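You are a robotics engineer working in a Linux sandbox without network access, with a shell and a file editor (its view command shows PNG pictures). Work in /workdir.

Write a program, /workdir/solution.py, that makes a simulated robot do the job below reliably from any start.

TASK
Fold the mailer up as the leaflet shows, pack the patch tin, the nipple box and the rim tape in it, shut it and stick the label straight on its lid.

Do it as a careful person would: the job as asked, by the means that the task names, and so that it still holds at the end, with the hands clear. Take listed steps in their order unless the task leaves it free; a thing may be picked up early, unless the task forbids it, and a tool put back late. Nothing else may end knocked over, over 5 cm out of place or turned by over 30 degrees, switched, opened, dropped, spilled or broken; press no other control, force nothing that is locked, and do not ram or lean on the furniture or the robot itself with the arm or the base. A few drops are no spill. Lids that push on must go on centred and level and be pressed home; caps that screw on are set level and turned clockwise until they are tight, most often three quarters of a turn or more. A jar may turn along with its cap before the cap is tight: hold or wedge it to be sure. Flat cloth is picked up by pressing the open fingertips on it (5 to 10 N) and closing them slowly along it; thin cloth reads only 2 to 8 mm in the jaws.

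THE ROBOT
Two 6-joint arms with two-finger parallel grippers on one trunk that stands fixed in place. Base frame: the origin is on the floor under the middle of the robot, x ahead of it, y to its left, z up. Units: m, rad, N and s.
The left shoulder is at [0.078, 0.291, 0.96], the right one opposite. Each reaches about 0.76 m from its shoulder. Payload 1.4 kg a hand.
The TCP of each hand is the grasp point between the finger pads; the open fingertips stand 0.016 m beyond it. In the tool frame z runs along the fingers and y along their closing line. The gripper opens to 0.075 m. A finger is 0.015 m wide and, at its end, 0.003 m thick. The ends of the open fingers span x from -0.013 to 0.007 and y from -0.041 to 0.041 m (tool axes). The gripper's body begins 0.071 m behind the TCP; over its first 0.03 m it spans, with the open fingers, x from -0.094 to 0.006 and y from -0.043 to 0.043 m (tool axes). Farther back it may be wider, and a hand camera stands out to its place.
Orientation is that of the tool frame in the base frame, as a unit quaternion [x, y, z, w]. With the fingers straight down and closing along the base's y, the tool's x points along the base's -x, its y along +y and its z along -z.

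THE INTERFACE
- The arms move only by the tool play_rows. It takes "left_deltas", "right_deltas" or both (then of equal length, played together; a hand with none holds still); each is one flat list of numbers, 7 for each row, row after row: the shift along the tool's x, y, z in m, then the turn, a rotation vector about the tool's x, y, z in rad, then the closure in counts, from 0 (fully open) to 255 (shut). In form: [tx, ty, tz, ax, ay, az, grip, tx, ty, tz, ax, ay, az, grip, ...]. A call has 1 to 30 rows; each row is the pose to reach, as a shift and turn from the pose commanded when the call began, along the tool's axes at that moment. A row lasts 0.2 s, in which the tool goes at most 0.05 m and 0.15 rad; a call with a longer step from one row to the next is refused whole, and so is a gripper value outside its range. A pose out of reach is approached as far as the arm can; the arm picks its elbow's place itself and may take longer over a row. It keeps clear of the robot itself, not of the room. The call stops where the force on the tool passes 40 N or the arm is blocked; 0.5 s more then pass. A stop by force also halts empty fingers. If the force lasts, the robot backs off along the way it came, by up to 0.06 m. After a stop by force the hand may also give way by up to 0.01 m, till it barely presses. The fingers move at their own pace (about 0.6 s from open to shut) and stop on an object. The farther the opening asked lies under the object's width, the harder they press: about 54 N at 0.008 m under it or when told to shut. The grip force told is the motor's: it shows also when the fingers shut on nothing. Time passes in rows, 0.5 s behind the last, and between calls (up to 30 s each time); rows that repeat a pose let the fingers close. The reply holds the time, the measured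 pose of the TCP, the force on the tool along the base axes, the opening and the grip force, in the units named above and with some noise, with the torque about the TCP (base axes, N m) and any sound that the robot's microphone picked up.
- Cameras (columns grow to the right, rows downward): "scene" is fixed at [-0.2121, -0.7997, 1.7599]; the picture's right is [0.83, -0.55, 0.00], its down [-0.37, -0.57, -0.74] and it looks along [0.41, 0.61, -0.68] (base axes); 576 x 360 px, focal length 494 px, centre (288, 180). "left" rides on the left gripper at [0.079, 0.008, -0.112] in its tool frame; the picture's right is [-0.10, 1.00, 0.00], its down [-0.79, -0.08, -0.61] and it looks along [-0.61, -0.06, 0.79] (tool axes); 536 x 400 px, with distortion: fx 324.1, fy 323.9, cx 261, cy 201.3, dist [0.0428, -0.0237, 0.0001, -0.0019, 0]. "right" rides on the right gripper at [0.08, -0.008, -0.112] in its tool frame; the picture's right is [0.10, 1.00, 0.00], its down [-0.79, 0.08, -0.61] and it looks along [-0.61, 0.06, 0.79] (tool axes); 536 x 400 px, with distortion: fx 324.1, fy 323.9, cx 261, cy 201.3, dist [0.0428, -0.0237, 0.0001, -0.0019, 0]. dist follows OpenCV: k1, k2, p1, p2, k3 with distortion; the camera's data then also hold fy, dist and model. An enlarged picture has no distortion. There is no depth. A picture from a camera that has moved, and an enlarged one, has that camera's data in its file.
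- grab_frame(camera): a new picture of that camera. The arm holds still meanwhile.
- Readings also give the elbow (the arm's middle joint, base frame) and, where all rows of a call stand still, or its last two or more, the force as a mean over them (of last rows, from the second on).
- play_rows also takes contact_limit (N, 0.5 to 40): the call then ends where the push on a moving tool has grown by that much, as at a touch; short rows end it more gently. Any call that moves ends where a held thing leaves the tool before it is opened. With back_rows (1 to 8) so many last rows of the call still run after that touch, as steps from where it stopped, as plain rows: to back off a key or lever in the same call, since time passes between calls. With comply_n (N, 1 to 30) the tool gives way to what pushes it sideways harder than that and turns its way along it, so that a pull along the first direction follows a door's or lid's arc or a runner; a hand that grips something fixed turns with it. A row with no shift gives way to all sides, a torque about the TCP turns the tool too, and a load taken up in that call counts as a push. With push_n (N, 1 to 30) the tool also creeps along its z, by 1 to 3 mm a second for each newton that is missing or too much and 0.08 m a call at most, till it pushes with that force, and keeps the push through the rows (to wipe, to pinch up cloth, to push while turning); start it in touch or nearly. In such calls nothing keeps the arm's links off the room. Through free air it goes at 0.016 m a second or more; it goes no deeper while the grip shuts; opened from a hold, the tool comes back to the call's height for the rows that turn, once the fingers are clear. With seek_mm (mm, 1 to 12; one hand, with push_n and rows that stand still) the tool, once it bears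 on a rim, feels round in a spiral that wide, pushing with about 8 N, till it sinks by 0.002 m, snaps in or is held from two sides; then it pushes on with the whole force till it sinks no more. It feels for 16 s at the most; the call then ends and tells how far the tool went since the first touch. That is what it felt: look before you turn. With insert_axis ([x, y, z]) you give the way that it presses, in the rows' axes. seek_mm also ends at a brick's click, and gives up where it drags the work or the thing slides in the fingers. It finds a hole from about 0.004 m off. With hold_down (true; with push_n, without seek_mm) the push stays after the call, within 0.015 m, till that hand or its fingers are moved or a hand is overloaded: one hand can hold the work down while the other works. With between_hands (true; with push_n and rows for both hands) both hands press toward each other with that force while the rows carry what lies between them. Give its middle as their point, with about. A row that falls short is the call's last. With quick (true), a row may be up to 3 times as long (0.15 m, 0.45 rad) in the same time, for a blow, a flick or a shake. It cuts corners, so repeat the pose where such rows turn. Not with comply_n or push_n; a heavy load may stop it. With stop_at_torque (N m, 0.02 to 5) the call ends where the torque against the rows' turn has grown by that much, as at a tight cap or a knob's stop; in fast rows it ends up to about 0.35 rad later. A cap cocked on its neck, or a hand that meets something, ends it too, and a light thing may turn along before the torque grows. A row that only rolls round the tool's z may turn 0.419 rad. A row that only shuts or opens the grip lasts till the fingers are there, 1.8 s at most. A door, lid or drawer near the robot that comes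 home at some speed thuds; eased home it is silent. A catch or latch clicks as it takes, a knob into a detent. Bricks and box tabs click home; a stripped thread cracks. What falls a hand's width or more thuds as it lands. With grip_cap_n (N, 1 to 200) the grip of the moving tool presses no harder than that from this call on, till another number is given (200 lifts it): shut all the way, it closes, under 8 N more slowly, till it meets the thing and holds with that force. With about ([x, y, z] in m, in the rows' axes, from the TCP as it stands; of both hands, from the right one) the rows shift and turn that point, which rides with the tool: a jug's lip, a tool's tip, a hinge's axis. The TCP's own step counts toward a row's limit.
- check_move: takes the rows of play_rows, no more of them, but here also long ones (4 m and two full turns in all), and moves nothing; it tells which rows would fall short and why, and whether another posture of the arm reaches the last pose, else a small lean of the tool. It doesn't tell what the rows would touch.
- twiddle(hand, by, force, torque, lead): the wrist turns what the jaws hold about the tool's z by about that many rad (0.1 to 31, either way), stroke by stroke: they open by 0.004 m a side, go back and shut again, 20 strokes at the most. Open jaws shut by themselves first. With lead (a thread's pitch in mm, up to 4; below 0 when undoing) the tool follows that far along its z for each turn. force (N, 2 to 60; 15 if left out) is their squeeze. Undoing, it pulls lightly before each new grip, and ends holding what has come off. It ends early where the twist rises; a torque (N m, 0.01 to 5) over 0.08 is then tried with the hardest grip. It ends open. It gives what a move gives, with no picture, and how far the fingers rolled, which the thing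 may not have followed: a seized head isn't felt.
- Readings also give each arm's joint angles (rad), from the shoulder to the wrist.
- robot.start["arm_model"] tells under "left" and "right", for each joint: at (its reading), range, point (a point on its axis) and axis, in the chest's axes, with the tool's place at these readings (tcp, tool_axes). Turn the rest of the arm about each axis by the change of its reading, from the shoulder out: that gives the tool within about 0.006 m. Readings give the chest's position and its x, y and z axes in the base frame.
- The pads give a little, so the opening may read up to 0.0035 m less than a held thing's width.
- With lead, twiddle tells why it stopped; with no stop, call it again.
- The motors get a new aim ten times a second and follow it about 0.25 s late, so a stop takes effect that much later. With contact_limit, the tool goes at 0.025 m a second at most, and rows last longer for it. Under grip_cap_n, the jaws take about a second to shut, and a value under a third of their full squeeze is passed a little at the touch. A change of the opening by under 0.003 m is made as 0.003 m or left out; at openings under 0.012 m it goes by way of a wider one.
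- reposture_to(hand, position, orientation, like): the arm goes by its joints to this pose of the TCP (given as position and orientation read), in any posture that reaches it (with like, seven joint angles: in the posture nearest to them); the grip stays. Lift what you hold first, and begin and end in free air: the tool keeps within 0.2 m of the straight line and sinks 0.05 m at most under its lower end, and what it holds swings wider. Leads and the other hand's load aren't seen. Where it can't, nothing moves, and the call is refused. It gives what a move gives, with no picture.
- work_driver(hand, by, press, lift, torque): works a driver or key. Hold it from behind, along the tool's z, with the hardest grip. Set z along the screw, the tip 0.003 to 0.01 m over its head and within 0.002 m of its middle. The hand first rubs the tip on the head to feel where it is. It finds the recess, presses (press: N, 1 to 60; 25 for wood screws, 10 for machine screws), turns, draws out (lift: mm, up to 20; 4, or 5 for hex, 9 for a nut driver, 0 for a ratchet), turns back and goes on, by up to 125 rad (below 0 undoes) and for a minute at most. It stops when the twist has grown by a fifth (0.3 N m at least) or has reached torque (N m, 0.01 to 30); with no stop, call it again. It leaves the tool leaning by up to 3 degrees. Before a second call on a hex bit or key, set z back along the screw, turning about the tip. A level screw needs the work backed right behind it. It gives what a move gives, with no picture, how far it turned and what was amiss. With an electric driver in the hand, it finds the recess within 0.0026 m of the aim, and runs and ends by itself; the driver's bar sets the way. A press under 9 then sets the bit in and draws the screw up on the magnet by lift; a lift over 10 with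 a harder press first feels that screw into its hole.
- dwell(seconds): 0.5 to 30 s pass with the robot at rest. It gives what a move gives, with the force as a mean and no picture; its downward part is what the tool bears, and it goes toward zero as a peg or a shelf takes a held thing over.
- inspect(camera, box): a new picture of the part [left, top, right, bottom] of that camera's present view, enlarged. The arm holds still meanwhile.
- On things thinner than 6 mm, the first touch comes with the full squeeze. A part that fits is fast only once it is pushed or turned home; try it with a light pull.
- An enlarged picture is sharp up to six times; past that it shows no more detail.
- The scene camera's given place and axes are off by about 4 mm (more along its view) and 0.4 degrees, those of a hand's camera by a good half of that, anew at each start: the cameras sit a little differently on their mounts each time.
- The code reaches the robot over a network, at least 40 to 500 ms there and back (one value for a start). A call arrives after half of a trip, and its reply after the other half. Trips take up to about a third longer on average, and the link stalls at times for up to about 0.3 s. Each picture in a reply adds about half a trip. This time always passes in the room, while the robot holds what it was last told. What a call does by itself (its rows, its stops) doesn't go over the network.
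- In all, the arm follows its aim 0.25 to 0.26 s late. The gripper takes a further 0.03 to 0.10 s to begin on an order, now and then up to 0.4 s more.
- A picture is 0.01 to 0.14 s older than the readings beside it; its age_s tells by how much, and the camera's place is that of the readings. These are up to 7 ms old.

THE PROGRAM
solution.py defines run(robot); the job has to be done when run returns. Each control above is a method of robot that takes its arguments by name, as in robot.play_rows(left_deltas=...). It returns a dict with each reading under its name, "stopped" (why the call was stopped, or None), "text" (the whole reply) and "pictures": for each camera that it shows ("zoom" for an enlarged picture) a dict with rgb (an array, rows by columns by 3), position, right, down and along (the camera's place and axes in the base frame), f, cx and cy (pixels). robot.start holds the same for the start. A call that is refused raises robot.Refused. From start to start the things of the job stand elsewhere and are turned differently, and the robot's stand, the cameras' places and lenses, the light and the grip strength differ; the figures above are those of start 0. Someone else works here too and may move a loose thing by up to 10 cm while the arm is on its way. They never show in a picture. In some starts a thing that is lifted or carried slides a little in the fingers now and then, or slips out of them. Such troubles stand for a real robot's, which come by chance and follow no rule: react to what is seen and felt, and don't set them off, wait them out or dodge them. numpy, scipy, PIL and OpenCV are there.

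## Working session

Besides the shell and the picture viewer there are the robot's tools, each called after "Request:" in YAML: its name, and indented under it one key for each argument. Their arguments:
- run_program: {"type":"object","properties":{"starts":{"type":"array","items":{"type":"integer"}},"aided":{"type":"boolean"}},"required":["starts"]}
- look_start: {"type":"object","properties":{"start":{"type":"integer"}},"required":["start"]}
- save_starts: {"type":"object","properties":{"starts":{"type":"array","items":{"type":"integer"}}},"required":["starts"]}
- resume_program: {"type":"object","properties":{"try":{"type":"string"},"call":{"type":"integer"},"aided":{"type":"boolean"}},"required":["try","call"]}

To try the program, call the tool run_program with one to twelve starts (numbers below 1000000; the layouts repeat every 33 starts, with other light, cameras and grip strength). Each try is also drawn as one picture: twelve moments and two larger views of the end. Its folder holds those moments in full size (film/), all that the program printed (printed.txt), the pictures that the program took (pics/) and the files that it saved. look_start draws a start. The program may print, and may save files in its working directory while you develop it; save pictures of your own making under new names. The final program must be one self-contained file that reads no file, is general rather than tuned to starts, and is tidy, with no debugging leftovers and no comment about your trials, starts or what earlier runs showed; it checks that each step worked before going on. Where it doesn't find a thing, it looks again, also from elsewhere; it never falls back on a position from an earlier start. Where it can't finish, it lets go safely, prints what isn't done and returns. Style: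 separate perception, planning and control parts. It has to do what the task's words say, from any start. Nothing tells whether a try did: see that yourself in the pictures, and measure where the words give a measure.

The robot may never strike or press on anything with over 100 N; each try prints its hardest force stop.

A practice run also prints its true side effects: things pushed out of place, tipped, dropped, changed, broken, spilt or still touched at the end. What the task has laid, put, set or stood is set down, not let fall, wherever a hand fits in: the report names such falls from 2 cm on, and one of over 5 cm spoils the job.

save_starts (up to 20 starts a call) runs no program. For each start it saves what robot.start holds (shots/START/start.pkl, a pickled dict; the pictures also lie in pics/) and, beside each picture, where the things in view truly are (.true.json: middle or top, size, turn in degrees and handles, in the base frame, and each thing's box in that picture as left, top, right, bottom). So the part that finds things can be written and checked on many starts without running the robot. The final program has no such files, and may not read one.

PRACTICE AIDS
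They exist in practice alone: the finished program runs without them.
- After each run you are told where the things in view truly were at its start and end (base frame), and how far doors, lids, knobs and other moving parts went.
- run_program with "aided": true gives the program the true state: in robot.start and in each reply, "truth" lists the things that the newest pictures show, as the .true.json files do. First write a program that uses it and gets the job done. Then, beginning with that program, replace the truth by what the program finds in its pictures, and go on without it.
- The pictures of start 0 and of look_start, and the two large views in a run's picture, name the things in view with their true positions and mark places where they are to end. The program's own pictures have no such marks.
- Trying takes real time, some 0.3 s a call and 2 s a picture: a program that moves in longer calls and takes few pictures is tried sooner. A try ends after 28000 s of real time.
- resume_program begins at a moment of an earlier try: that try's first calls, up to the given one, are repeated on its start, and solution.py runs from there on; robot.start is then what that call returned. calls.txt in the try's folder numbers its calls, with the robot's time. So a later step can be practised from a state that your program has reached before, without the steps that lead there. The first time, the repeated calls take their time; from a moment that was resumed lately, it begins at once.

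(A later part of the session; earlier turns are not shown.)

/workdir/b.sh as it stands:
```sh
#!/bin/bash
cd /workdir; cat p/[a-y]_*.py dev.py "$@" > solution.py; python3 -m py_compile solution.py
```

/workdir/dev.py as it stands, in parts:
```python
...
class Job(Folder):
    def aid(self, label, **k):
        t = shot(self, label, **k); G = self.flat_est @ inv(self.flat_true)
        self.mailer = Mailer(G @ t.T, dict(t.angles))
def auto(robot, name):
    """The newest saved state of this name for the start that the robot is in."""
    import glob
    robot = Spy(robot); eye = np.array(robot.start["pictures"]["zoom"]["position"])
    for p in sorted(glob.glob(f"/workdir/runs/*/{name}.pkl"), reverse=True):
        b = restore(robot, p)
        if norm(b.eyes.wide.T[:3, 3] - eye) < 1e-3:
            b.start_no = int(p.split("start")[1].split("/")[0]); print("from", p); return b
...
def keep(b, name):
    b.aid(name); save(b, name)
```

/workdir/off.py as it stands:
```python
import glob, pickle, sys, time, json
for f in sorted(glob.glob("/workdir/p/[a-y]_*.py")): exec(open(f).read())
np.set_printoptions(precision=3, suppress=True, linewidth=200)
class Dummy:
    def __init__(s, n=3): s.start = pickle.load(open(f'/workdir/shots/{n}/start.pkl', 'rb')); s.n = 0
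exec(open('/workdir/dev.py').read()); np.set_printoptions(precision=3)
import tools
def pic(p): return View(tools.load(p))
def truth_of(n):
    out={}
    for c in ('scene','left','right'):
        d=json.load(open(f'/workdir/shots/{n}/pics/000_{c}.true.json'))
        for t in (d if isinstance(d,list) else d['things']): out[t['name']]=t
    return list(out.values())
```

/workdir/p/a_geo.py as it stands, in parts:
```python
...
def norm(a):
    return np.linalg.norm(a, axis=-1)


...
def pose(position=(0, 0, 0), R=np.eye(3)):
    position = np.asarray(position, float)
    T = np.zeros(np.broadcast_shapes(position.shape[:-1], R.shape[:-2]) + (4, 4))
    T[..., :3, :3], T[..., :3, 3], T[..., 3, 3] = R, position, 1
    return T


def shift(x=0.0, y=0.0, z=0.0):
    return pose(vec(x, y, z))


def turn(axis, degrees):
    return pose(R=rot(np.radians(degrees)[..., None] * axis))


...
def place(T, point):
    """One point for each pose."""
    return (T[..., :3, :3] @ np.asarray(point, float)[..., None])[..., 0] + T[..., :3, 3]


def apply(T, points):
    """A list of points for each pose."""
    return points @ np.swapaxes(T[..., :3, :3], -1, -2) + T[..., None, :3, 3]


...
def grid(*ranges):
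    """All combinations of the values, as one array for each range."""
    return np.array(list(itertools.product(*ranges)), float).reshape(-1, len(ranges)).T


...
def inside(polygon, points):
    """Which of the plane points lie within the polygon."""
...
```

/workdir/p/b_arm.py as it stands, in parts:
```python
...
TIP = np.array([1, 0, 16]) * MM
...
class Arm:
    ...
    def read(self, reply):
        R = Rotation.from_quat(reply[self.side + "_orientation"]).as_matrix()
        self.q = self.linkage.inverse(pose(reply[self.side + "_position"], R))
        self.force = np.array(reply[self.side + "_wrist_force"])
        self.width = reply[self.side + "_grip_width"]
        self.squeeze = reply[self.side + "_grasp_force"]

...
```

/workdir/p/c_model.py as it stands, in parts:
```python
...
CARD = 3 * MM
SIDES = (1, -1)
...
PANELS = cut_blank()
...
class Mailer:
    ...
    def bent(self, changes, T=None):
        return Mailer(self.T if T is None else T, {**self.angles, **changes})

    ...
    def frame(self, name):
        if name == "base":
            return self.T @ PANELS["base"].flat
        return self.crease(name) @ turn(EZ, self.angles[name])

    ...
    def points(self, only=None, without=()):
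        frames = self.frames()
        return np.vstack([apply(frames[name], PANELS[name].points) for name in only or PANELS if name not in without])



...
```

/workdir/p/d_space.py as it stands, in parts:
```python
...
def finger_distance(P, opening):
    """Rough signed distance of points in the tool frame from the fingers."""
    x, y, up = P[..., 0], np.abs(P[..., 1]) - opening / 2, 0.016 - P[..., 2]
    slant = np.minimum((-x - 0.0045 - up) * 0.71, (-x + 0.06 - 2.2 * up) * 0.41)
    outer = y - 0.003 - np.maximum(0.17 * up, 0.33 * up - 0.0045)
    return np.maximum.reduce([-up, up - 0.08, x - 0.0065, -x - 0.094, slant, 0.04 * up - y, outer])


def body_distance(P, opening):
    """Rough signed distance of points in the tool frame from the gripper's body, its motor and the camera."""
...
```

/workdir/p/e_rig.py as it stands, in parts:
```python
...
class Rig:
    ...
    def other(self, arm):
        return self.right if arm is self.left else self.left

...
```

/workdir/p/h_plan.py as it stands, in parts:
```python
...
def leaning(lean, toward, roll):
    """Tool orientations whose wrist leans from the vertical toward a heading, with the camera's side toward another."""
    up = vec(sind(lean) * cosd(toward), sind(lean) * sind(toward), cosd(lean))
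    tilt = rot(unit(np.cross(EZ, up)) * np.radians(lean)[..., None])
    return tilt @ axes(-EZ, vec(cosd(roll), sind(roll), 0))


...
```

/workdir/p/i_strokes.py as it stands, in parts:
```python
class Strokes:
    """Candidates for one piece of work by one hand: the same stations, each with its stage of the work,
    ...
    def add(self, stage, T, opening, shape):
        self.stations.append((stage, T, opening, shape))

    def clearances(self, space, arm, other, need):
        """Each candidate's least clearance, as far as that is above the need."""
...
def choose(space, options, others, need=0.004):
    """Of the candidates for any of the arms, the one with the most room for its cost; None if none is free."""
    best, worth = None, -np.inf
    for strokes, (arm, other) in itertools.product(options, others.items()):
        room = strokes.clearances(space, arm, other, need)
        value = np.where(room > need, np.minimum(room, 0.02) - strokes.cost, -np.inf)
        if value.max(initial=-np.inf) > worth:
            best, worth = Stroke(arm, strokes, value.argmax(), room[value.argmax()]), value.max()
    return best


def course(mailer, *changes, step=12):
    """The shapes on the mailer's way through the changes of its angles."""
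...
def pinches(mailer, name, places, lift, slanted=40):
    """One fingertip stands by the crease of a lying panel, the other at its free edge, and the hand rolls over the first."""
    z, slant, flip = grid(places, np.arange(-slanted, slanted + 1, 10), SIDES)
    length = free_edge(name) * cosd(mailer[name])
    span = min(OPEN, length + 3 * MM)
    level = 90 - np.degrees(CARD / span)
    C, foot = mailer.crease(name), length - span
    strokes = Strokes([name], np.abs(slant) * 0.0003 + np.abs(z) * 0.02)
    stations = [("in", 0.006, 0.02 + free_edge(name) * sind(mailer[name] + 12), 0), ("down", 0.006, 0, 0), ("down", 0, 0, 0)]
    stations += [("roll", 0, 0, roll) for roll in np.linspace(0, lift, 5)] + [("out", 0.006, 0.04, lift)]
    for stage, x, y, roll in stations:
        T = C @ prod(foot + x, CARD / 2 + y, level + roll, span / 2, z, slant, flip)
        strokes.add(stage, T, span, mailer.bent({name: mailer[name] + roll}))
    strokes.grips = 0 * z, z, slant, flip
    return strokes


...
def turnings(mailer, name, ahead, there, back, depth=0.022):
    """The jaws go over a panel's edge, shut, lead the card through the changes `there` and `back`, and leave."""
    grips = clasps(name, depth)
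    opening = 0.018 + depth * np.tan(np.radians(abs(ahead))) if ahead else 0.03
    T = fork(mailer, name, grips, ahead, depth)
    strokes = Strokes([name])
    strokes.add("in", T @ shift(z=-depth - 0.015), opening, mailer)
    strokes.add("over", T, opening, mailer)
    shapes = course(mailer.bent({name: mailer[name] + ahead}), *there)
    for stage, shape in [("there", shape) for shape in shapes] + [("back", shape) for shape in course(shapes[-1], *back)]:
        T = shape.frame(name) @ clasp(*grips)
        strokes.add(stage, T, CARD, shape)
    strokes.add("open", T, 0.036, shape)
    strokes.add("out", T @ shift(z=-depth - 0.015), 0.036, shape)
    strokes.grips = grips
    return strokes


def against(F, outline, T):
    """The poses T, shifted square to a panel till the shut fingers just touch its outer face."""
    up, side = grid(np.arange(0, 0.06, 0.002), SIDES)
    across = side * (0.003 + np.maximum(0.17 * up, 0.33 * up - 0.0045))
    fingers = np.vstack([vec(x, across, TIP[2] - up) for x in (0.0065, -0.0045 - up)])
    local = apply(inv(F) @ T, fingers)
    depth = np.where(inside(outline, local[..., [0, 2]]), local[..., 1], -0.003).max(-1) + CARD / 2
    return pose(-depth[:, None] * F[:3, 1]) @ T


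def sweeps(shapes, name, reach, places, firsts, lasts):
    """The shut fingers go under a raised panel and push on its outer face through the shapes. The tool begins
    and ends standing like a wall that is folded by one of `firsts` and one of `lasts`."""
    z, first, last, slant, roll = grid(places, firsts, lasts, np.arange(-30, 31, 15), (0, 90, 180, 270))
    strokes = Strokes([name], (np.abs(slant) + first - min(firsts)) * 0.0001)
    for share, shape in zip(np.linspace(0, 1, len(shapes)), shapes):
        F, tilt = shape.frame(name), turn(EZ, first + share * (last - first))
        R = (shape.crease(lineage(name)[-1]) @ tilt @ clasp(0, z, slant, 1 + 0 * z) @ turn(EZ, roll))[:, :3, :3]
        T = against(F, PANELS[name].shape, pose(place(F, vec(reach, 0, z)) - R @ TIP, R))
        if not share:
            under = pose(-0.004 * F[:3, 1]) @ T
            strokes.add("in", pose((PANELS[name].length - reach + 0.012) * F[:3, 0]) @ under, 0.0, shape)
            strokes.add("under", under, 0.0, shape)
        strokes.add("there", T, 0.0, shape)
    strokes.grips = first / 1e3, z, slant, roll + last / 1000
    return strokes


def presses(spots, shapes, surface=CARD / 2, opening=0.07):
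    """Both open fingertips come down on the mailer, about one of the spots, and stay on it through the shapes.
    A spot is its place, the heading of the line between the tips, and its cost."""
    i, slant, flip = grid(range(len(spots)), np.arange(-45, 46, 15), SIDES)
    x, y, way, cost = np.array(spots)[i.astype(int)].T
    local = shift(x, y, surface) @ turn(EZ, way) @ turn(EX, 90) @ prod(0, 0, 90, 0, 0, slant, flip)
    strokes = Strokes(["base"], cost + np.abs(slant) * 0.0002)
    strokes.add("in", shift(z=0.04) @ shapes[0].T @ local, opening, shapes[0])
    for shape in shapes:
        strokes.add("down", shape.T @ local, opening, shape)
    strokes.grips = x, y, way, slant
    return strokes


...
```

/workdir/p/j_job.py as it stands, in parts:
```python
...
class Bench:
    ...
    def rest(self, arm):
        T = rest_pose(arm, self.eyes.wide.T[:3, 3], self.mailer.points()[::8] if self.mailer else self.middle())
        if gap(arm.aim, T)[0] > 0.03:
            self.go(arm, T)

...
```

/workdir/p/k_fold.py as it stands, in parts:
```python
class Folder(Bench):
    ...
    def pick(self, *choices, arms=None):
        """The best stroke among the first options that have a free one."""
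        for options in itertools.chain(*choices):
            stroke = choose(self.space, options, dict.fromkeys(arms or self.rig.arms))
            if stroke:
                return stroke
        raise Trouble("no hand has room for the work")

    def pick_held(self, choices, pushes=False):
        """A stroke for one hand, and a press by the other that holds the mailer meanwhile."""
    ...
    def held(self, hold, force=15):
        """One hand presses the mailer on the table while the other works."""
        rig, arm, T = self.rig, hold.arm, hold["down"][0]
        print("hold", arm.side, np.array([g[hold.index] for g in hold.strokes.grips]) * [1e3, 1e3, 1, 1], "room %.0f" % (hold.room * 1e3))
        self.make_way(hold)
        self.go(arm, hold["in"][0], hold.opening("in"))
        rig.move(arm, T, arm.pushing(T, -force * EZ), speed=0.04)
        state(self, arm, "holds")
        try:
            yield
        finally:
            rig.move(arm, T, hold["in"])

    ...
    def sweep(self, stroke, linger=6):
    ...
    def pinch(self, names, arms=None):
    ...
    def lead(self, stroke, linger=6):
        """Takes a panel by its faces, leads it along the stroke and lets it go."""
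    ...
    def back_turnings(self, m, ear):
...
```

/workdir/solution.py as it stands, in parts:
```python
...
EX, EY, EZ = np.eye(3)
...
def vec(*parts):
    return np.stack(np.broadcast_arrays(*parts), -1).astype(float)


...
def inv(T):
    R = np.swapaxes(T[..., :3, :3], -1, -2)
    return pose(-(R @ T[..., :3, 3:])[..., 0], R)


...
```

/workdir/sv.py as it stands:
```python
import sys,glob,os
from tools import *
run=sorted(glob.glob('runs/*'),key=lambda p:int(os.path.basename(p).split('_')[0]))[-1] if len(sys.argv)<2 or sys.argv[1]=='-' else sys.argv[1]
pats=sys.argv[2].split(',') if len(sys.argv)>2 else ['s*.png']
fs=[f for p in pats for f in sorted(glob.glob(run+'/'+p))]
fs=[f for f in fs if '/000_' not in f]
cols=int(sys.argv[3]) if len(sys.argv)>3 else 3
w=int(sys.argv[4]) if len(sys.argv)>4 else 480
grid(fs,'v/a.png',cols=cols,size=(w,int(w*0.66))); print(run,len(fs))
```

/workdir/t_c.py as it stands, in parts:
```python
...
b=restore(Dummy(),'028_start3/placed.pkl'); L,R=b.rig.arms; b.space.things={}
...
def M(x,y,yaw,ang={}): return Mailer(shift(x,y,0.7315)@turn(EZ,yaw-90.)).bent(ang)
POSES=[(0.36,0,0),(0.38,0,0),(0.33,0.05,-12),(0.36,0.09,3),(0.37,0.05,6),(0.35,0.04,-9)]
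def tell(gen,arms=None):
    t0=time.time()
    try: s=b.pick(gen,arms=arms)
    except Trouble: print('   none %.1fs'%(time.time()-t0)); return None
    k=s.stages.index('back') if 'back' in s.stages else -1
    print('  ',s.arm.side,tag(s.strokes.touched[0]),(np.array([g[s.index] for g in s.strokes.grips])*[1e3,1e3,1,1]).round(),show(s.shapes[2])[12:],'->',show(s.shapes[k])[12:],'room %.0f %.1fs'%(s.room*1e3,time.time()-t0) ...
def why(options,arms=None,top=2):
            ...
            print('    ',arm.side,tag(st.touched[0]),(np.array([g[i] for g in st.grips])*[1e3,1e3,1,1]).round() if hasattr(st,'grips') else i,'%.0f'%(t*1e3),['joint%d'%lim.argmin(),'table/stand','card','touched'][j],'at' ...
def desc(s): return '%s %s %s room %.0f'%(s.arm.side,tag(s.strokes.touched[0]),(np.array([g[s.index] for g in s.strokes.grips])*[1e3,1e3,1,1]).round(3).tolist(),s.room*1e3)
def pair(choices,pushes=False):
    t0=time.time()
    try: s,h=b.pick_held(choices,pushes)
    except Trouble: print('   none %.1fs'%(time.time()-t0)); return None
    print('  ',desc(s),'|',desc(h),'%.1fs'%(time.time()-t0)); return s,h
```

```bash
cd /workdir && python3 - <<'EOF'
p='p/i_strokes.py'; s=open(p).read()
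a=s.index('def against('); z=s.index('def presses(')
s=s[:a]+'''def against(F, outline, T):
    """The poses T, shifted square to a panel till the shut fingers just touch its outer face."""
    up, side = grid(np.arange(0, 0.06, 0.003), SIDES)
    across = side * (0.003 + np.maximum(0.17 * up, 0.33 * up - 0.0045))
    fingers = np.vstack([vec(x, across, TIP[2] - up) for x in (0.0065, -0.0045 - up)])
    local = apply(inv(F) @ T, fingers)
    depth = np.where(inside(outline, local[..., [0, 2]]), local[..., 1], -0.003).max(-1) + CARD / 2
    return pose(-depth[:, None] * F[:, :3, 1]) @ T


def tilted(mailer, right, back, roll):
    """Tool orientations that lean by so many degrees to the mailer's right and back."""
    return mailer.T[:3, :3] @ leaning(np.hypot(right, back), np.degrees(np.arctan2(back, right)), roll)


def sweeps(shapes, name, reach, places, firsts, lasts):
    """The shut fingers go behind a panel and push on its outer face through the shapes. The tool's lean
    (to the right, to the back) goes from one of `firsts` to one of `lasts`. Where it leans over the panel,
    the fingers bear on the free edge."""
    z, i, j, roll = grid(places, range(len(firsts)), range(len(lasts)), np.arange(0, 360, 45))
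    first, last, length = firsts[i.astype(int)], lasts[j.astype(int)], PANELS[name].length
    strokes = Strokes([name], norm(last - first) * 0.00005)
    for share, shape in zip(np.linspace(0, 1, len(shapes)), shapes):
        F, R = shape.frame(name), tilted(shape, *(first + share * (last - first)).T, roll)
        back = -R[..., 2] @ F[:3, :3]
        ahead = np.degrees(np.arctan2(back[:, 1], back[:, 0])).clip(0)
        strokes.cost = strokes.cost + 0.00003 * ahead + (ahead > 70)
        F = F @ shift(length) @ turn(EZ, ahead) @ shift(-length)
        T = against(F, PANELS[name].shape, pose(place(F, vec(reach, 0, z)) - R @ TIP, R))
        if not share:
            under = pose(-0.007 * F[:, :3, 1]) @ T
            strokes.add("in", pose((length - reach + 0.012) * F[:, :3, 0]) @ under, 0.0, shape)
            strokes.add("under", under, 0.0, shape)
        strokes.add("there", T, 0.0, shape)
    strokes.grips = z * 1e3, *first.T, *last.T, roll
    return strokes


'''+s[z:]
s=s.replace("strokes.grips = x, y, way, slant","strokes.grips = x * 1e3, y * 1e3, way, slant").replace("strokes.grips = 0 * z, z, slant, flip","strokes.grips = z * 1e3, slant, flip").replace("strokes.grips = grips","strokes.grips = grips[0] * 1e3, grips[1] * 1e3, *grips[2:]")
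s=s.replace("value = np.where(room > need,","value = np.where((room > need) & (strokes.cost < 1),")
open(p,'w').write(s)
p='p/k_fold.py'; s=open(p).read()
s=s.replace(" * [1e3, 1e3, 1, 1]","")
s+='''
    def front_sweeps(self):
        m = self.mailer
        yield [sweeps(course(m, {"front": 149}), "front", 0.054, (-0.055, -0.028, 0.028, 0.055),
                      grid([right], (-30, -15, 0)).T, grid([right], (-20, 0, 15)).T) for right in (-20, 0, 20)]

    def ear_sweeps(self, ear, top):
        m, side, end = self.mailer, ear[1], 1 if ear[0] == "back ear" else -1
        low = min(PANELS[ear].low, PANELS[ear].high, key=lambda z: place(m.frame(ear), z * EZ)[2])
        yield [sweeps(course(m, {ear: top}), ear, 0.036, [low - np.sign(low) * 0.011],
                      grid((20, 35, 50), (-15, 0, 15, 30)).T * [side, end], grid((0, 20, 40), (-30, -15, 0, 15)).T * [side, end])]
'''
open(p,'w').write(s)
s=open('t_c.py').read().replace("*[1e3,1e3,1,1]","").replace("round(3)","round()"); open('t_c.py','w').write(s)
EOF
cat > t1.py <<'EOF'
exec(open('/workdir/t_c.py').read())
for P in POSES:
    print(P)
    for r in (21,38):
        m=b.mailer=M(*P,{'front':r}); pair(b.front_sweeps(),True) or why(next(b.front_sweeps()),top=1)
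    m=b.mailer=M(*P,{'front':87,'back':87})
    for ear in itertools.product(('back ear','front ear'),SIDES):
        pair(b.ear_sweeps(ear,157)) or why(next(b.ear_sweeps(ear,157)),top=1); b.mailer=b.mailer.bent({ear:92})
EOF
python3 t1.py
```

```text
(0.36, 0, 0)
   left front [-28.0, -20.0, 0.0, -20.0, 0.0, 180.0] room 41 | right base [25.0, 100.0, 120.0, 30.0] room 11 1.7s
   left front [-28.0, 0.0, -15.0, 0.0, -20.0, 180.0] room 19 | right base [50.0, 100.0, 120.0, 0.0] room 23 1.6s
   none 0.2s
     left beR [ 17.  20. -15.  20. -30.  90.] -49 joint2 at in ,0.0 front=87 back=87 | mins [-49. -49. -13.  32.]
     right beR [ 17.  35. -15.  40. -30. 225.] 2 card at there ,0.0 front=87 back=87 beR=157 | mins [68. 24.  2. 36.]
   none 0.2s
     left beL [-17. -35. -15. -40. -30. 315.] 2 card at there ,0.0 front=87 back=87 beR=92 beL=157 | mins [73. 24.  2. 36.]
     right beL [-17. -20. -15. -20. -30.  90.] -47 joint2 at in ,0.0 front=87 back=87 beR=92 | mins [-47. -47. -13.  32.]
   right feR [-17.0, 35.0, -0.0, 20.0, -0.0, 0.0] room 10 | left base [-150.0, 0.0, 90.0, -15.0] room 16 0.9s
   left feL [17.0, -35.0, -0.0, -20.0, -0.0, 180.0] room 10 | right base [150.0, 0.0, 90.0, 15.0] room 26 0.9s
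(0.38, 0, 0)
   left front [-28.0, -20.0, -15.0, -20.0, -20.0, 180.0] room 22 | right base [25.0, 100.0, 120.0, 0.0] room 18 1.9s
   left front [-28.0, -20.0, -15.0, -20.0, -20.0, 180.0] room 37 | right base [25.0, 100.0, 120.0, 0.0] room 18 1.9s
   none 0.2s
     left beR [ 17.  20. -15.  20. -30.  90.] -54 joint2 at in ,0.0 front=87 back=87 | mins [-54. -54. -13.  32.]
     right beR [ 17.  35. -15.  40. -30. 225.] 2 card at there ,0.0 front=87 back=87 beR=157 | mins [78. 24.  2. 36.]
   none 0.2s
     left beL [-17. -35. -15. -40. -30. 315.] 2 card at there ,0.0 front=87 back=87 beR=92 beL=157 | mins [83. 24.  2. 36.]
     right beL [-17. -20. -15. -20. -30.  90.] -52 joint2 at in ,0.0 front=87 back=87 beR=92 | mins [-52. -52. -13.  32.]
   right feR [-17.0, 35.0, -0.0, 20.0, -0.0, 0.0] room 10 | left base [-150.0, 0.0, 90.0, -15.0] room 16 1.0s
   left feL [17.0, -35.0, -0.0, -20.0, -0.0, 180.0] room 10 | right base [150.0, 0.0, 90.0, 15.0] room 26 1.0s
(0.33, 0.05, -12)
   left front [55.0, -20.0, 0.0, -20.0, 0.0, 180.0] room 17 | right base [-25.0, 100.0, 120.0, 30.0] room 18 2.0s
   left front [28.0, -20.0, 0.0, -20.0, 0.0, 180.0] room 22 | right base [-0.0, 100.0, 120.0, 30.0] room 17 1.7s
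   none 0.2s
     left beR [ 17.  20. -15.  40. -15.  90.] -16 joint5 at under 0,-12.0 front=87 back=87 | mins [-16. -16. -13.  31.]
     right beR [ 17.  35.   0.  40. -30. 225.] 2 card at there 0,-12.0 front=87 back=87 beR=157 | mins [41. 23.  2. 36.]
   none 0.2s
     left beL [-17. -35. -15.  -0. -30.   0.] 2 card at under 0,-12.0 front=87 back=87 beR=92 | mins [20. 11.  2. 37.]
     right beL [-17. -20. -15.  -0.  15. 225.] -91 joint2 at in 0,-12.0 front=87 back=87 beR=92 | mins [-91. -91. -34.  15.]
   right feR [-17.0, 35.0, -0.0, 20.0, -0.0, 0.0] room 10 | left base [-150.0, 0.0, 90.0, -15.0] room 16 1.0s
   left feL [17.0, -20.0, -0.0, -0.0, -0.0, 0.0] room 13 | right base [150.0, 0.0, 120.0, 30.0] room 14 0.9s
(0.36, 0.09, 3)
   right front [-55.0, 0.0, 0.0, 0.0, 0.0, 0.0] room 24 | left base [-75.0, 100.0, 90.0, -15.0] room 26 1.5s
   left front [-28.0, 0.0, -15.0, 0.0, -20.0, 180.0] room 21 | right base [75.0, 100.0, 120.0, 15.0] room 21 1.5s
   none 0.2s
     left beR [ 17.  20. -15.  20. -30.  90.] -13 card at there 0,3.0 front=87 back=87 beR=123 | mins [ -5.  -5. -13.  32.]
     right beR [ 17.  35.   0.  40. -30. 225.] 2 card at there 0,3.0 front=87 back=87 beR=157 | mins [66. 23.  2. 36.]
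   none 0.2s
     left beL [-17. -35. -15.  -0. -15.   0.] 2 card at under 0,3.0 front=87 back=87 beR=92 | mins [ 5.  5.  2. 30.]
     right beL [-17. -20. -15. -20. -30.  90.] -124 joint2 at in 0,3.0 front=87 back=87 beR=92 | mins [-124. -124.  -13.   32.]
   right feR [-17.0, 35.0, -0.0, 20.0, -0.0, 0.0] room 10 | left base [-150.0, 0.0, 90.0, -15.0] room 16 1.3s
   left feL [17.0, -35.0, -0.0, -20.0, -0.0, 180.0] room 10 | right base [150.0, 0.0, 30.0, 45.0] room 22 0.7s
(0.37, 0.05, 6)
   left front [-28.0, 0.0, -15.0, 0.0, -20.0, 180.0] room 26 | right base [50.0, 100.0, 120.0, 0.0] room 16 1.7s
   right front [-28.0, 20.0, -15.0, 20.0, -20.0, 0.0] room 19 | left base [25.0, 100.0, 60.0, 0.0] room 18 2.0s
   none 0.2s
     left beR [ 17.  20. -15.  20. -30.  90.] -36 joint2 at in 0,6.0 front=87 back=87 | mins [-36. -36. -13.  32.]
     right beR [ 17.  35.  15.  40. -30. 225.] 2 card at there 0,6.0 front=87 back=87 beR=157 | mins [28. 11.  2. 36.]
   none 0.2s
     left beL [-17. -35. -15. -40. -30. 315.] 2 card at there 0,6.0 front=87 back=87 beR=92 beL=157 | mins [62. 24.  2. 36.]
     right beL [-17. -20. -15. -20. -30.  90.] -77 joint2 at in 0,6.0 front=87 back=87 beR=92 | mins [-77. -77. -13.  32.]
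   right feR [-17.0, 35.0, -0.0, 20.0, -0.0, 0.0] room 10 | left base [-150.0, 0.0, 90.0, -15.0] room 16 1.1s
   left feL [17.0, -35.0, -0.0, -20.0, -0.0, 180.0] room 10 | right base [150.0, 0.0, 90.0, 15.0] room 26 0.8s
(0.35, 0.04, -9)
   left front [-28.0, -20.0, 0.0, -20.0, 0.0, 180.0] room 23 | right base [25.0, 100.0, 120.0, 30.0] room 11 1.7s
   left front [-28.0, -20.0, 0.0, -20.0, 0.0, 180.0] room 33 | right base [25.0, 100.0, 120.0, 30.0] room 11 1.6s
   none 0.2s
     left beR [ 17.  20. -15.  20. -30.  90.] -17 joint2 at in 0,-9.0 front=87 back=87 | mins [-17. -17. -13.  32.]
     right beR [ 17.  35.   0.  40. -30. 225.] 2 card at there 0,-9.0 front=87 back=87 beR=157 | mins [53. 23.  2. 36.]
   none 0.2s
     left beL [-17. -35. -15.  -0. -15.   0.] 2 card at under 0,-9.0 front=87 back=87 beR=92 | mins [15. 11.  2. 30.]
     right beL [-17. -20. -15. -40. -30. 225.] -90 joint2 at in 0,-9.0 front=87 back=87 beR=92 | mins [-90. -90. -21.  32.]
   right feR [-17.0, 35.0, -0.0, 20.0, -0.0, 0.0] room 10 | left base [-150.0, 0.0, 90.0, -15.0] room 16 1.1s
   left feL [17.0, -20.0, -0.0, -0.0, -0.0, 0.0] room 12 | right base [150.0, 0.0, 60.0, 45.0] room 20 0.9s
```

```bash
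cd /workdir && cat >> t_c.py <<'EOF'
def near(st,i,arm):
    for stage,T,op,sh in st.stations:
        best=(9,)
        for n in PANELS:
            if n in st.touched: continue
            P=sh.points([n]); P=P[P[:,2]>0.735]
            if not len(P): continue
            l=apply(inv(T[i]),P); d=np.minimum(body_distance(l,op),finger_distance(l,op)); k=d.argmin()
            if d[k]<best[0]: best=(d[k],tag(n),(l[k]*1e3).round(),(place(inv(sh.T),P[k])*1e3).round())
        print(stage,'%.0f'%(best[0]*1e3),best[1:],'tip',(place(inv(sh.T)@T[i],TIP)*1e3).round())
EOF
cat > t1.py <<'EOF'
exec(open('/workdir/t_c.py').read())
m=b.mailer=M(*POSES[0],{'front':87,'back':87})
st=next(b.ear_sweeps(('back ear',-1),157))[0]
room=st.clearances(b.space,L,None,-0.003); print(np.sort(room)[::-1][:20]); i=room.argmax(); print([g[i] for g in st.grips]); near(st,i,L)
EOF
python3 t1.py
```

```text
[ 0.002  0.002  0.002 -0.002 -0.002 -0.002 -0.002 -0.002 -0.003 -0.003 -0.003 -0.003 -0.003 -0.003 -0.003 -0.003 -0.003 -0.003 -0.003 -0.003]
[np.float64(-16.999999999999996), np.float64(-35.0), np.float64(-15.0), np.float64(-40.0), np.float64(-30.0), np.float64(315.0)]
in 32 ('wL', array([ 38., -70., -64.]), array([-140.,   63.,  126.])) tip [-154.   66.   14.]
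under 25 ('wL', array([ 31., -50., -82.]), array([-140.,   63.,  126.])) tip [-129.   78.   13.]
there 19 ('wL', array([ 25., -52., -82.]), array([-140.,   63.,  126.])) tip [-126.   72.   14.]
there 12 ('wL', array([ 18., -54., -63.]), array([-132.,   62.,  111.])) tip [-126.   62.   14.]
there 15 ('wL', array([ 11., -58., -52.]), array([-126.,   62.,  104.])) tip [-123.   52.   15.]
there 19 ('wL', array([  3., -61., -43.]), array([-120.,   62.,   98.])) tip [-119.   44.   15.]
there 21 ('wL', array([ -5., -64., -41.]), array([-120.,   62.,   98.])) tip [-115.   37.   16.]
there 23 ('wL', array([-12., -66., -41.]), array([-120.,   62.,   98.])) tip [-111.   31.   16.]
there 24 ('wL', array([-20., -67., -41.]), array([-120.,   62.,   98.])) tip [-105.   27.   16.]
there 23 ('wL', array([-28., -66., -42.]), array([-120.,   62.,   98.])) tip [-99.  23.  16.]
there 22 ('wL', array([-35., -65., -45.]), array([-120.,   62.,   98.])) tip [-91.  21.  16.]
there 19 ('wL', array([-41., -62., -48.]), array([-120.,   62.,   98.])) tip [-84.  21.  16.]
there 16 ('wL', array([-46., -59., -51.]), array([-120.,   62.,   98.])) tip [-76.  22.  16.]
there 12 ('wL', array([-49., -55., -56.]), array([-120.,   62.,   98.])) tip [-69.  25.  16.]
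there 9 ('wL', array([-48., -50., -53.]), array([-115.,   61.,   93.])) tip [-62.  29.  16.]
there 5 ('wL', array([-49., -47., -57.]), array([-115.,   61.,   93.])) tip [-58.  33.  16.]
there 2 ('wL', array([-49., -44., -60.]), array([-115.,   61.,   93.])) tip [-54.  38.  15.]
```

```bash
cd /workdir && sed -i 's/grid((0, 20, 40), (-30, -15, 0, 15)).T \* \[side, end\]/grid((0, 20, 35), (-45, -30, -15, 0, 15)).T * [side, end]/' p/k_fold.py && cat > x/f4.py <<'EOF'

def run(robot):
    b = auto(robot, "placed"); rig = b.rig
    for i in range(3):
        s = b.pinch(["front"]); b.aid("pinched")
        if b.mailer["front"] > 17: break
    else: return
    for i in range(2):
        s, h = b.pick_held(b.front_sweeps(), True)
        with b.held(h):
            b.aid("held")
            b.sweep(s)
        b.aid("front")
        if b.mailer["front"] > 83: break
    for arm in rig.arms: b.rest(arm)
    keep(b, "front")
    for ear in (("back ear", -1), ("back ear", 1)):
        try:
            b.pick(itertools.islice(b.back_turnings(b.mailer.bent({"back": 50, ear: 35}), ear), 1)); break
        except Trouble: print("not", ear)
    else: ear = ("back ear", -1)
    for i in range(3):
        s = b.pinch([ear]); b.aid("pinched")
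        if b.mailer[ear] > 27: break
    keep(b, "ear")
    for i in range(4):
        s = b.pick(b.back_turnings(b.mailer, ear)); b.lead(s); b.aid("back")
        if b.mailer["back"] > 83: break
    b.rest(s.arm); keep(b, "back")
EOF
./b.sh x/f4.py
```

```text
(no output)
```

Request:
resume_program:
  try: "033_start3"
  call: 42
  aided: true

```text
start 3: the program ran to its end; ended at 313 s after 113 calls; force stops 0; side effects: none; picture: runs/034_start3/film.png
truly, at the start (base frame, m): mailer middle [0.408, 0.012, 0.731], turned -91.0 degrees; patch tin middle [0.557, -0.332, 0.742], turned 161.0 degrees; mailer inside top [0.412, 0.012, 0.733], turned -91.0 degrees; nipple box middle [0.583, -0.265, 0.742], turned 152.0 degrees; rim tape middle [0.616, -0.198, 0.742], turned 157.0 degrees; label middle [0.422, 0.416, 0.805], turned -115.0 degrees; mailer left front ear middle [0.318, 0.123, 0.731], turned to -0.0 degrees (shut 90.0, open 0.0); mailer left outer wall middle [0.409, 0.137, 0.731], turned to -0.0 degrees (shut 90.0, open 0.0); mailer front wall middle [0.315, 0.013, 0.731], turned to 0.0 degrees (shut 90.0, open 0.0); mailer left wall top middle [0.41, 0.177, 0.731], turned to 0.0 degrees (shut 90.0, open 0.0); mailer left inner wall middle [0.41, 0.216, 0.731], turned to 0.0 degrees (shut 90.0, open 0.0); mailer left back ear middle [0.501, 0.121, 0.731], turned to 0.0 degrees (shut 90.0, open 0.0); mailer right front ear middle [0.315, -0.097, 0.731], turned to -0.0 degrees (shut 90.0, open 0.0); mailer back wall middle [0.501, 0.011, 0.731], turned to -0.0 degrees (shut 90.0, open 0.0); mailer right outer wall middle [0.406, -0.113, 0.731], turned to -0.0 degrees (shut 90.0, open 0.0); mailer left lid wing middle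 [0.593, 0.114, 0.731], turned to 0.0 degrees (shut 90.0, open 0.0)
truly, at the end (base frame, m): mailer middle [0.378, -0.005, 0.732], turned -84.0 degrees; patch tin middle [0.557, -0.332, 0.742], turned 161.0 degrees; mailer inside top [0.382, -0.005, 0.733], turned -84.0 degrees; nipple box middle [0.583, -0.265, 0.742], turned 152.0 degrees; rim tape middle [0.616, -0.198, 0.742], turned 157.0 degrees; label middle [0.422, 0.416, 0.805], turned -115.0 degrees; mailer left front ear middle [0.305, 0.098, 0.766], turned to -0.7 degrees (shut 90.0, open 0.0); mailer right inner wall middle [0.4, -0.208, 0.732], turned to -0.0 degrees (shut 90.0, open 0.0); mailer left inner wall middle [0.356, 0.198, 0.732], turned to -0.0 degrees (shut 90.0, open 0.0); mailer left wall top middle [0.36, 0.159, 0.732], turned to -0.0 degrees (shut 90.0, open 0.0); mailer left outer wall middle [0.365, 0.119, 0.732], turned to 0.2 degrees (shut 90.0, open 0.0); mailer right front ear middle [0.329, -0.121, 0.766], turned to -0.7 degrees (shut 90.0, open 0.0); mailer front wall middle [0.317, -0.012, 0.767], turned to 82.6 degrees (shut 90.0, open 0.0); mailer right wall top middle [0.396, -0.169, 0.732], turned to 0.0 degrees (shut 90.0, open 0.0); mailer left back ear middle [0.438, 0.108, 0.766], turned to 31.3 degrees (shut 90.0, open 0.0); mailer left lid wing middle [0.513, 0.114, 0.821], turned to 0.2 degrees (shut 90.0, open 0.0)
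truly, parts that move: mailer left front ear turns from 90 (shut) to 0 (open) degrees: -0 at the start, -14.1 to -0 on the way, -0.7 at the end; mailer left outer wall turns from 90 (shut) to 0 (open) degrees: -0 at the start, -0 to 0.5 on the way, 0.2 at the end; mailer front wall turns from 90 (shut) to 0 (open) degrees: 0 at the start, 0 to 143.2 on the way, 82.6 at the end; mailer left wall top turns from 90 (shut) to 0 (open) degrees: 0 at the start, -0.1 to 0.1 on the way, -0 at the end; mailer left inner wall turns from 90 (shut) to 0 (open) degrees: 0 at the start, 0 to 0.1 on the way, -0 at the end; mailer left back ear turns from 90 (shut) to 0 (open) degrees: 0 at the start, 0 to 58 on the way, 31.3 at the end; mailer right front ear turns from 90 (shut) to 0 (open) degrees: -0 at the start, -14.1 to -0 on the way, -0.7 at the end; mailer back wall turns from 90 (shut) to 0 (open) degrees: -0 at the start, -0.2 to 90.3 on the way, 45.1 at the end
[-104.8   76.6   18.1] aim-at [ 12.8  -2.2 -20.6] F [-3.1 -1.7 14.5] w 45.8 sq 10
[103] rolled: true at 371.2,20.7,0.3 front=84 feR=-1 feL=-1 beL=45
[108] pinched: true at 371.3,19.9,0.1 front=84 feR=-1 feL=-1 beL=21
[109] ear: true at 371.3,19.9,0.1 front=84 feR=-1 feL=-1 beL=21
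SAVED ear after call 109 t=221
lead left [29.9 -1.  15.  -1. ] at 366.2,21.9,-0.1 front=84 back=70 feR=-1 feL=-1 beL=60 room 10
  [112] shut l tip [-107.8   87.    23.4] aim-at [ 0.5 -0.1 -3.6] F [ 0.4 -4.8  1.1] w 2.6 sq 35
[113] shut: true at 372.7,15.8,0.5 front=84 feR=-1 feL=-1 beL=40
  [114] led l tip [-98.   40.9  38.7] aim-at [-1.9  1.6 -1.2] F [-0.5  1.9 -2. ] w 2.2 sq 34
[115] led: true at 377.2,11.6,3.7 front=83 back=68 feR=-1 feL=-1 beL=56
[120] back: true at 373.3,6.9,3.9 front=83 back=32 feR=-1 feL=-1 beL=31
lead left [32.1  9.4 30.  -1. ] at 368.1,9.0,3.8 front=83 back=92 feR=-1 feL=-1 beL=45 room 7
  [123] shut l tip [-105.5   77.3   45.2] aim-at [ 0.5  0.1 -2.1] F [-0.3 -2.6 -0.7] w 2.6 sq 27
[124] shut: true at 372.7,5.3,3.9 front=83 back=30 lid=-2 feR=-1 feL=-1 beL=50
  [125] led l tip [-107.6   31.    41.4] aim-at [ 0.   1.3 -1.4] F [-0.7 -1.2 -0.8] w 2.4 sq 27
[126] led: true at 373.1,4.3,3.9 front=83 back=89 lid=-2 feR=-1 feL=-1 beL=45
[131] back: true at 373.2,3.7,4.0 front=83 back=44 lid=-2 feR=-1 feL=-1 beL=31
lead left [32.1  9.4 30.  -1. ] at 368.0,5.7,3.8 front=83 back=92 lid=-2 feR=-1 feL=-1 beL=45 room 9
  [134] shut l tip [-104.2   68.5   48. ] aim-at [-0.8  0.3 -1.8] F [0.7 1.1 4.2] w 3.5 sq 33
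[135] shut: true at 371.1,-2.0,5.1 front=83 back=41 lid=-1 feR=-1 feL=-1 beL=49
  [136] led l tip [-106.9   32.2   42.6] aim-at [-0.7  0.1 -2.6] F [0.  0.  3.6] w 2.2 sq 29
[137] led: true at 380.7,-2.9,8.7 front=83 back=90 lid=-1 feR=-1 feL=-1 beL=40
[142] back: true at 375.6,-1.9,5.2 front=83 back=45 lid=-1 feR=-1 feL=-1 beL=31
lead left [32.1  9.4 30.  -1. ] at 370.4,0.2,5.0 front=83 back=92 lid=-1 feR=-1 feL=-1 beL=45 room 8
  [145] shut l tip [-103.9   68.6   50. ] aim-at [-1.1 -1.1 -3.4] F [0.2 4.6 1.1] w 2.6 sq 23
[146] shut: true at 376.8,-5.1,6.1 front=83 back=44 lid=-1 feR=-1 feL=-1 beL=50
  [147] led l tip [-107.8   32.4   42.4] aim-at [ 0.2 -0.1 -2.4] F [-1.5  0.1  2. ] w 2.2 sq 29
[148] led: true at 381.5,-5.7,8.1 front=83 back=90 lid=-1 feR=-1 feL=-1 beL=42
[153] back: true at 378.3,-5.1,6.2 front=83 back=45 lid=-1 feR=-1 feL=-1 beL=31
[155] back: true at 378.2,-5.1,6.2 front=83 back=45 lid=-1 feR=-1 feL=-1 beL=31
SAVED back after call 155 t=312
```

```bash
cd /workdir && head -42 runs/034_start3/printed.txt | cut -c1-150; python3 sv.py - 's0[3-6]*.png,s1[3-8]*.png' 4 360
```

```text
from /workdir/runs/033_start3/placed.pkl
pinch left [60. 10.  1.] at 366.2,21.0,0.4 front=45
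  [45] trimmed l tip [-60.6 -98.    5.1] aim-at [ 0.7  0.  -0.9] F [-1.5 -0.2  0.6] w 75.0 sq 0
  [46] down l tip [-64.7 -99.2  -0.9] aim-at [-6.7 -5.2 -5.6] F [ 2.4 -3.7 21.9] w 74.6 sq 0
  [47] pinched l tip [-64.7 -96.9  -1.1] aim-at [-6.8 -7.4 -5.4] F [-0.1 -2.1 18.2] w 67.0 sq 7
  [48] rolled l tip [-64.4 -82.9  25.8] aim-at [  2.3  13.4 -17.5] F [ 0.4 -1.7 11.2] w 66.9 sq 7
[49] rolled: true at 370.7,19.0,0.6 front=45
[54] pinched: true at 370.8,19.1,0.5 front=21
hold right [ 25. 100. 120.  30.] room 11
  [57] holds r tip [27.7 95.6 -1.3] aim-at [ 24.4  -4.5 -33.7] F [ 0.7  3.2 22.2] w 69.8 sq 0
[58] held: true at 370.9,19.2,0.5 front=21
sweep left [-28. -20.   0. -20.   0. 180.] at 365.7,21.1,0.3 front=149 room 41
  [61] under l tip [  27.9 -131.9    9.6] aim-at [ 0.1 -0.6 -2.3] F [-1.3 -1.6 -1.6] w 0.0 sq 0
[62] under: true at 370.8,19.2,0.5 front=21
  [63] swept l tip [ 26.7 -14.8  36.9] aim-at [-3.   9.6 -8.3] F [-2.8 -7.1 16.7] w 0.0 sq 0
[64] swept: true at 370.8,19.2,0.5 front=140 feR=-6 feL=-6
[68] front: true at 370.9,19.3,0.4 front=84 feR=-1 feL=-1
[71] front: true at 370.8,19.1,0.4 front=84 feR=-1 feL=-1
SAVED front after call 71 t=147
pinch left [-10. -10.  -1.] at 365.7,21.2,0.2 front=84 feR=-1 feL=-1 beL=45
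  [74] trimmed l tip [-115.6   77.4    4.9] aim-at [ 0.9  0.5 -1.7] F [-0.7 -2.  -0.1] w 54.2 sq 0
  [75] down l tip [-115.9   74.4   -0.5] aim-at [ -6.1 -10.3 -11.8] F [ 0.5  2.2 20. ] w 54.1 sq 0
  [76] pinched l tip [-115.3   73.8   -0.6] aim-at [ -6.7  -9.8 -11.8] F [-2.7 -0.7 17.9] w 47.8 sq 7
  [77] rolled l tip [-104.9   74.9   17.9] aim-at [ 11.5  -0.4 -19.1] F [-1.  -2.5 12.8] w 47.7 sq 6
[78] rolled: true at 370.9,20.4,0.6 front=84 feR=-1 feL=-1 beL=45
[83] pinched: true at 371.1,20.2,0.4 front=84 feR=-1 feL=-1 beL=21
pinch left [-10. -10.  -1.] at 365.9,22.2,0.2 front=84 feR=-1 feL=-1 beL=66
  [86] trimmed l tip [-113.7   77.5    5.1] aim-at [ 1.4  0.4 -2.2] F [-1.  -3.   1.1] w 51.5 sq 0
  [87] down l tip [-115.2   74.8   -0.7] aim-at [ -4.9 -10.8 -11.7] F [-0.8  2.9 19.5] w 51.4 sq 0
  [88] pinched l tip [-114.    74.8   -0.5] aim-at [ -6.1 -10.8 -11.9] F [-1.7  3.2 19.7] w 47.4 sq 11
  [89] rolled l tip [-104.4   76.1   17.6] aim-at [ 12.3  -1.7 -20. ] F [ 0.4 -1.5 13.4] w 47.0 sq 11
[90] rolled: true at 370.8,20.8,0.3 front=84 feR=-1 feL=-1 beL=45
[95] pinched: true at 371.1,19.9,0.3 front=84 feR=-1 feL=-1 beL=22
pinch left [-10. -10.  -1.] at 366.0,21.9,0.1 front=84 feR=-1 feL=-1 beL=67
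  [99] trimmed l tip [-113.3   77.7    4.1] aim-at [ 2.3 -0.9 -1.6] F [-1.3 -2.3 -0.2] w 50.2 sq 0
  [100] down l tip [-115.3   75.8   -0.7] aim-at [ -4.7 -11.8 -11.7] F [-1.   2.7 20.2] w 50.2 sq 0
  [101] pinched l tip [-115.    75.6   -1. ] aim-at [ -5.  -11.6 -11.5] F [-2.4  0.5 19.8] w 45.8 sq 11
  [102] rolled l tip [-104.8   76.6   18.1] aim-at [ 12.8  -2.2 -20.6] F [-3.1 -1.7 14.5] w 45.8 sq 10
[103] rolled: true at 371.2,20.7,0.3 front=84 feR=-1 feL=-1 beL=45
[108] pinched: true at 371.3,19.9,0.1 front=84 feR=-1 feL=-1 beL=21
[109] ear: true at 371.3,19.9,0.1 front=84 feR=-1 feL=-1 beL=21
SAVED ear after call 109 t=221
runs/034_start3 10
```

View /workdir/v/a.png

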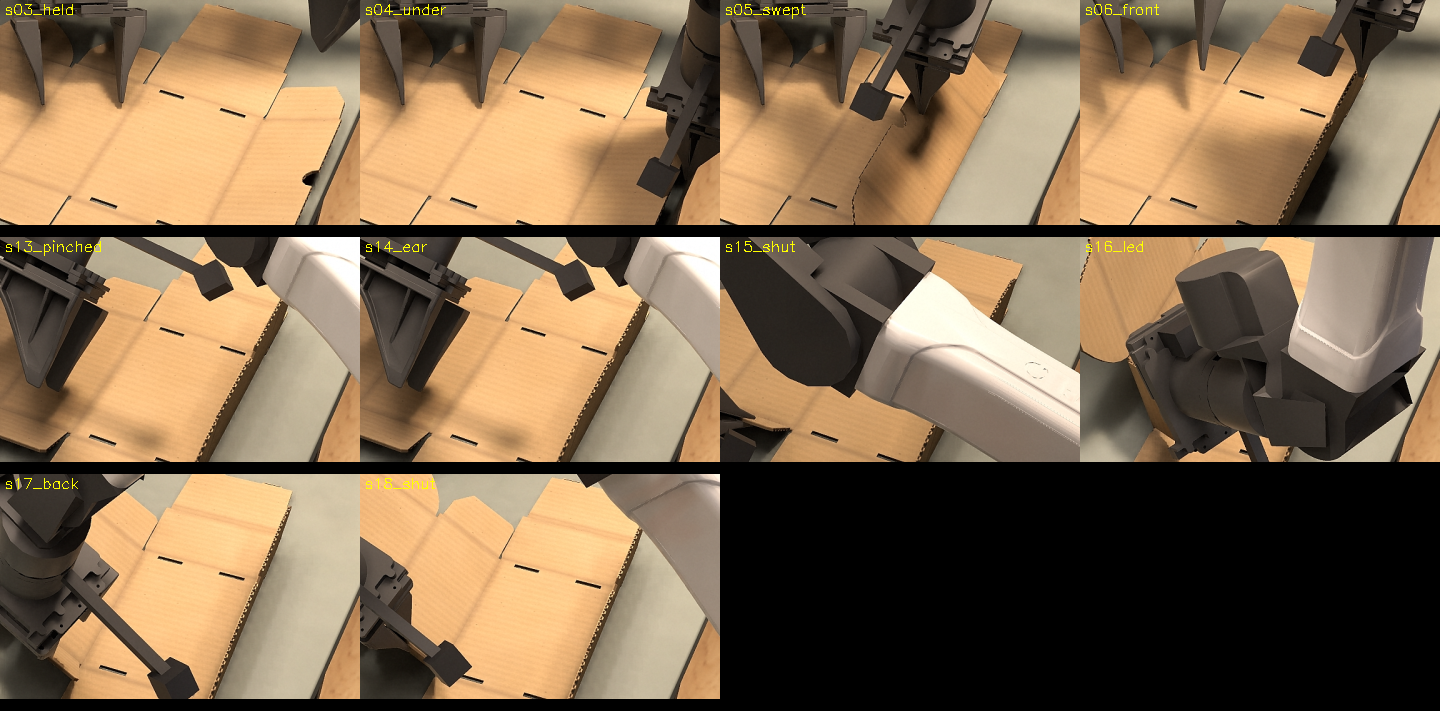

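```bash
cd /workdir && cat > t1.py <<'EOF'
exec(open('/workdir/t_c.py').read())
def room(options,arm):
    s=choose(b.space,options,{arm:None},0.0); return s.room*1e3 if s else -1
def final(m,ear,top=143):
    return [turnings(m,ear,a,[{"back":85,ear:0},{"back":top,ear:lag}],[{"back":84,ear:0}]) for a in {0,-min(m[ear],20)} for lag in (-20,)]
def first(m,ear,top):
    return [turnings(m,ear,a,[{"back":top,ear:last}],[{"back":0.55*top-3}]) for a in (10,20) for last in (45,)]
e=('back ear',-1)
for yaw in (-10,0,10):
  print('yaw',yaw,' cols y=-0.03,0.02,0.07,0.12: first70 first90 | same(45,31) other(45,0) other(32,0)')
  for x in (0.28,0.31,0.34,0.37):
    print(x,end='  ')
    for y in (-0.03,0.02,0.07,0.12):
        P=(x,y,yaw); f={'front':84}
        r=[room(first(M(*P,{**f,e:21}),e,70),L),room(first(M(*P,{**f,e:21}),e,90),L),room(final(M(*P,{**f,'back':45,e:31}),e),L),room(final(M(*P,{**f,'back':45}),e),L),room(final(M(*P,{**f,'back':32}),e),L)]
        print('%3d %3d |%3d %3d %3d'%tuple(r),end='     ',flush=True)
    print()
EOF
time python3 t1.py
```

```text
yaw -10  cols y=-0.03,0.02,0.07,0.12: first70 first90 | same(45,31) other(45,0) other(32,0)
0.28    9  -1 | 14  -1  -1       9  -1 | 14  -1  -1       9  -1 |  9  -1  -1       6  -1 | 14  -1  -1     
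0.31    6  -1 | 10  -1  -1       6  -1 |  4  -1  -1      -1  -1 | -1  -1  -1      -1  -1 | 13  -1  -1     
0.34   -1  -1 | -1  -1  -1      -1  -1 | -1  -1  -1      -1  -1 | -1  -1  -1      -1  -1 | 11  -1  -1     
0.37   -1  -1 | -1  -1  -1      -1  -1 | -1  -1  -1      -1  -1 | -1  -1  -1      -1  -1 |  8  -1  -1     
yaw 0  cols y=-0.03,0.02,0.07,0.12: first70 first90 | same(45,31) other(45,0) other(32,0)
0.28    9  -1 |  0   4  -1       9  -1 | 14  -1  -1       9  -1 | 14  -1  -1       9  -1 | 14  -1  -1     
0.31    9  -1 |  2  -1  -1       9  -1 | 14  -1  -1       9  -1 | 14  -1  -1       9  -1 |  9  -1  -1     
0.34    9  -1 |  1  -1  -1       9  -1 | 14  -1  -1       9  -1 | 10  -1  -1       1  -1 | -1  -1  -1     
0.37    6  -1 |  2  -1  -1       6  -1 |  9  -1  -1      -1  -1 | -1  -1  -1      -1  -1 | -1  -1  -1     
yaw 10  cols y=-0.03,0.02,0.07,0.12: first70 first90 | same(45,31) other(45,0) other(32,0)
0.28    4  -1 | -1  -1  -1      -1  -1 |  1  -1  -1      -1  -1 | 10  -1  -1       0  -1 | 10  -1  -1     
0.31    9  -1 | -1  -1  -1       9  -1 |  0  -1  -1       9  -1 | 14  -1  -1       9  -1 | 14  -1  -1     
0.34    9  -1 | -1  -1  -1       9  -1 |  2   0  -1       9  -1 | 14  -1  -1       9  -1 | 14  -1  -1     
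0.37    9  -1 | -1  -1  -1       9  -1 |  2  -1  -1       9  -1 | 14  -1  -1       9  -1 | 11  -1  -1     
real	0m7.196s
user	0m7.282s
sys	0m0.064s
```

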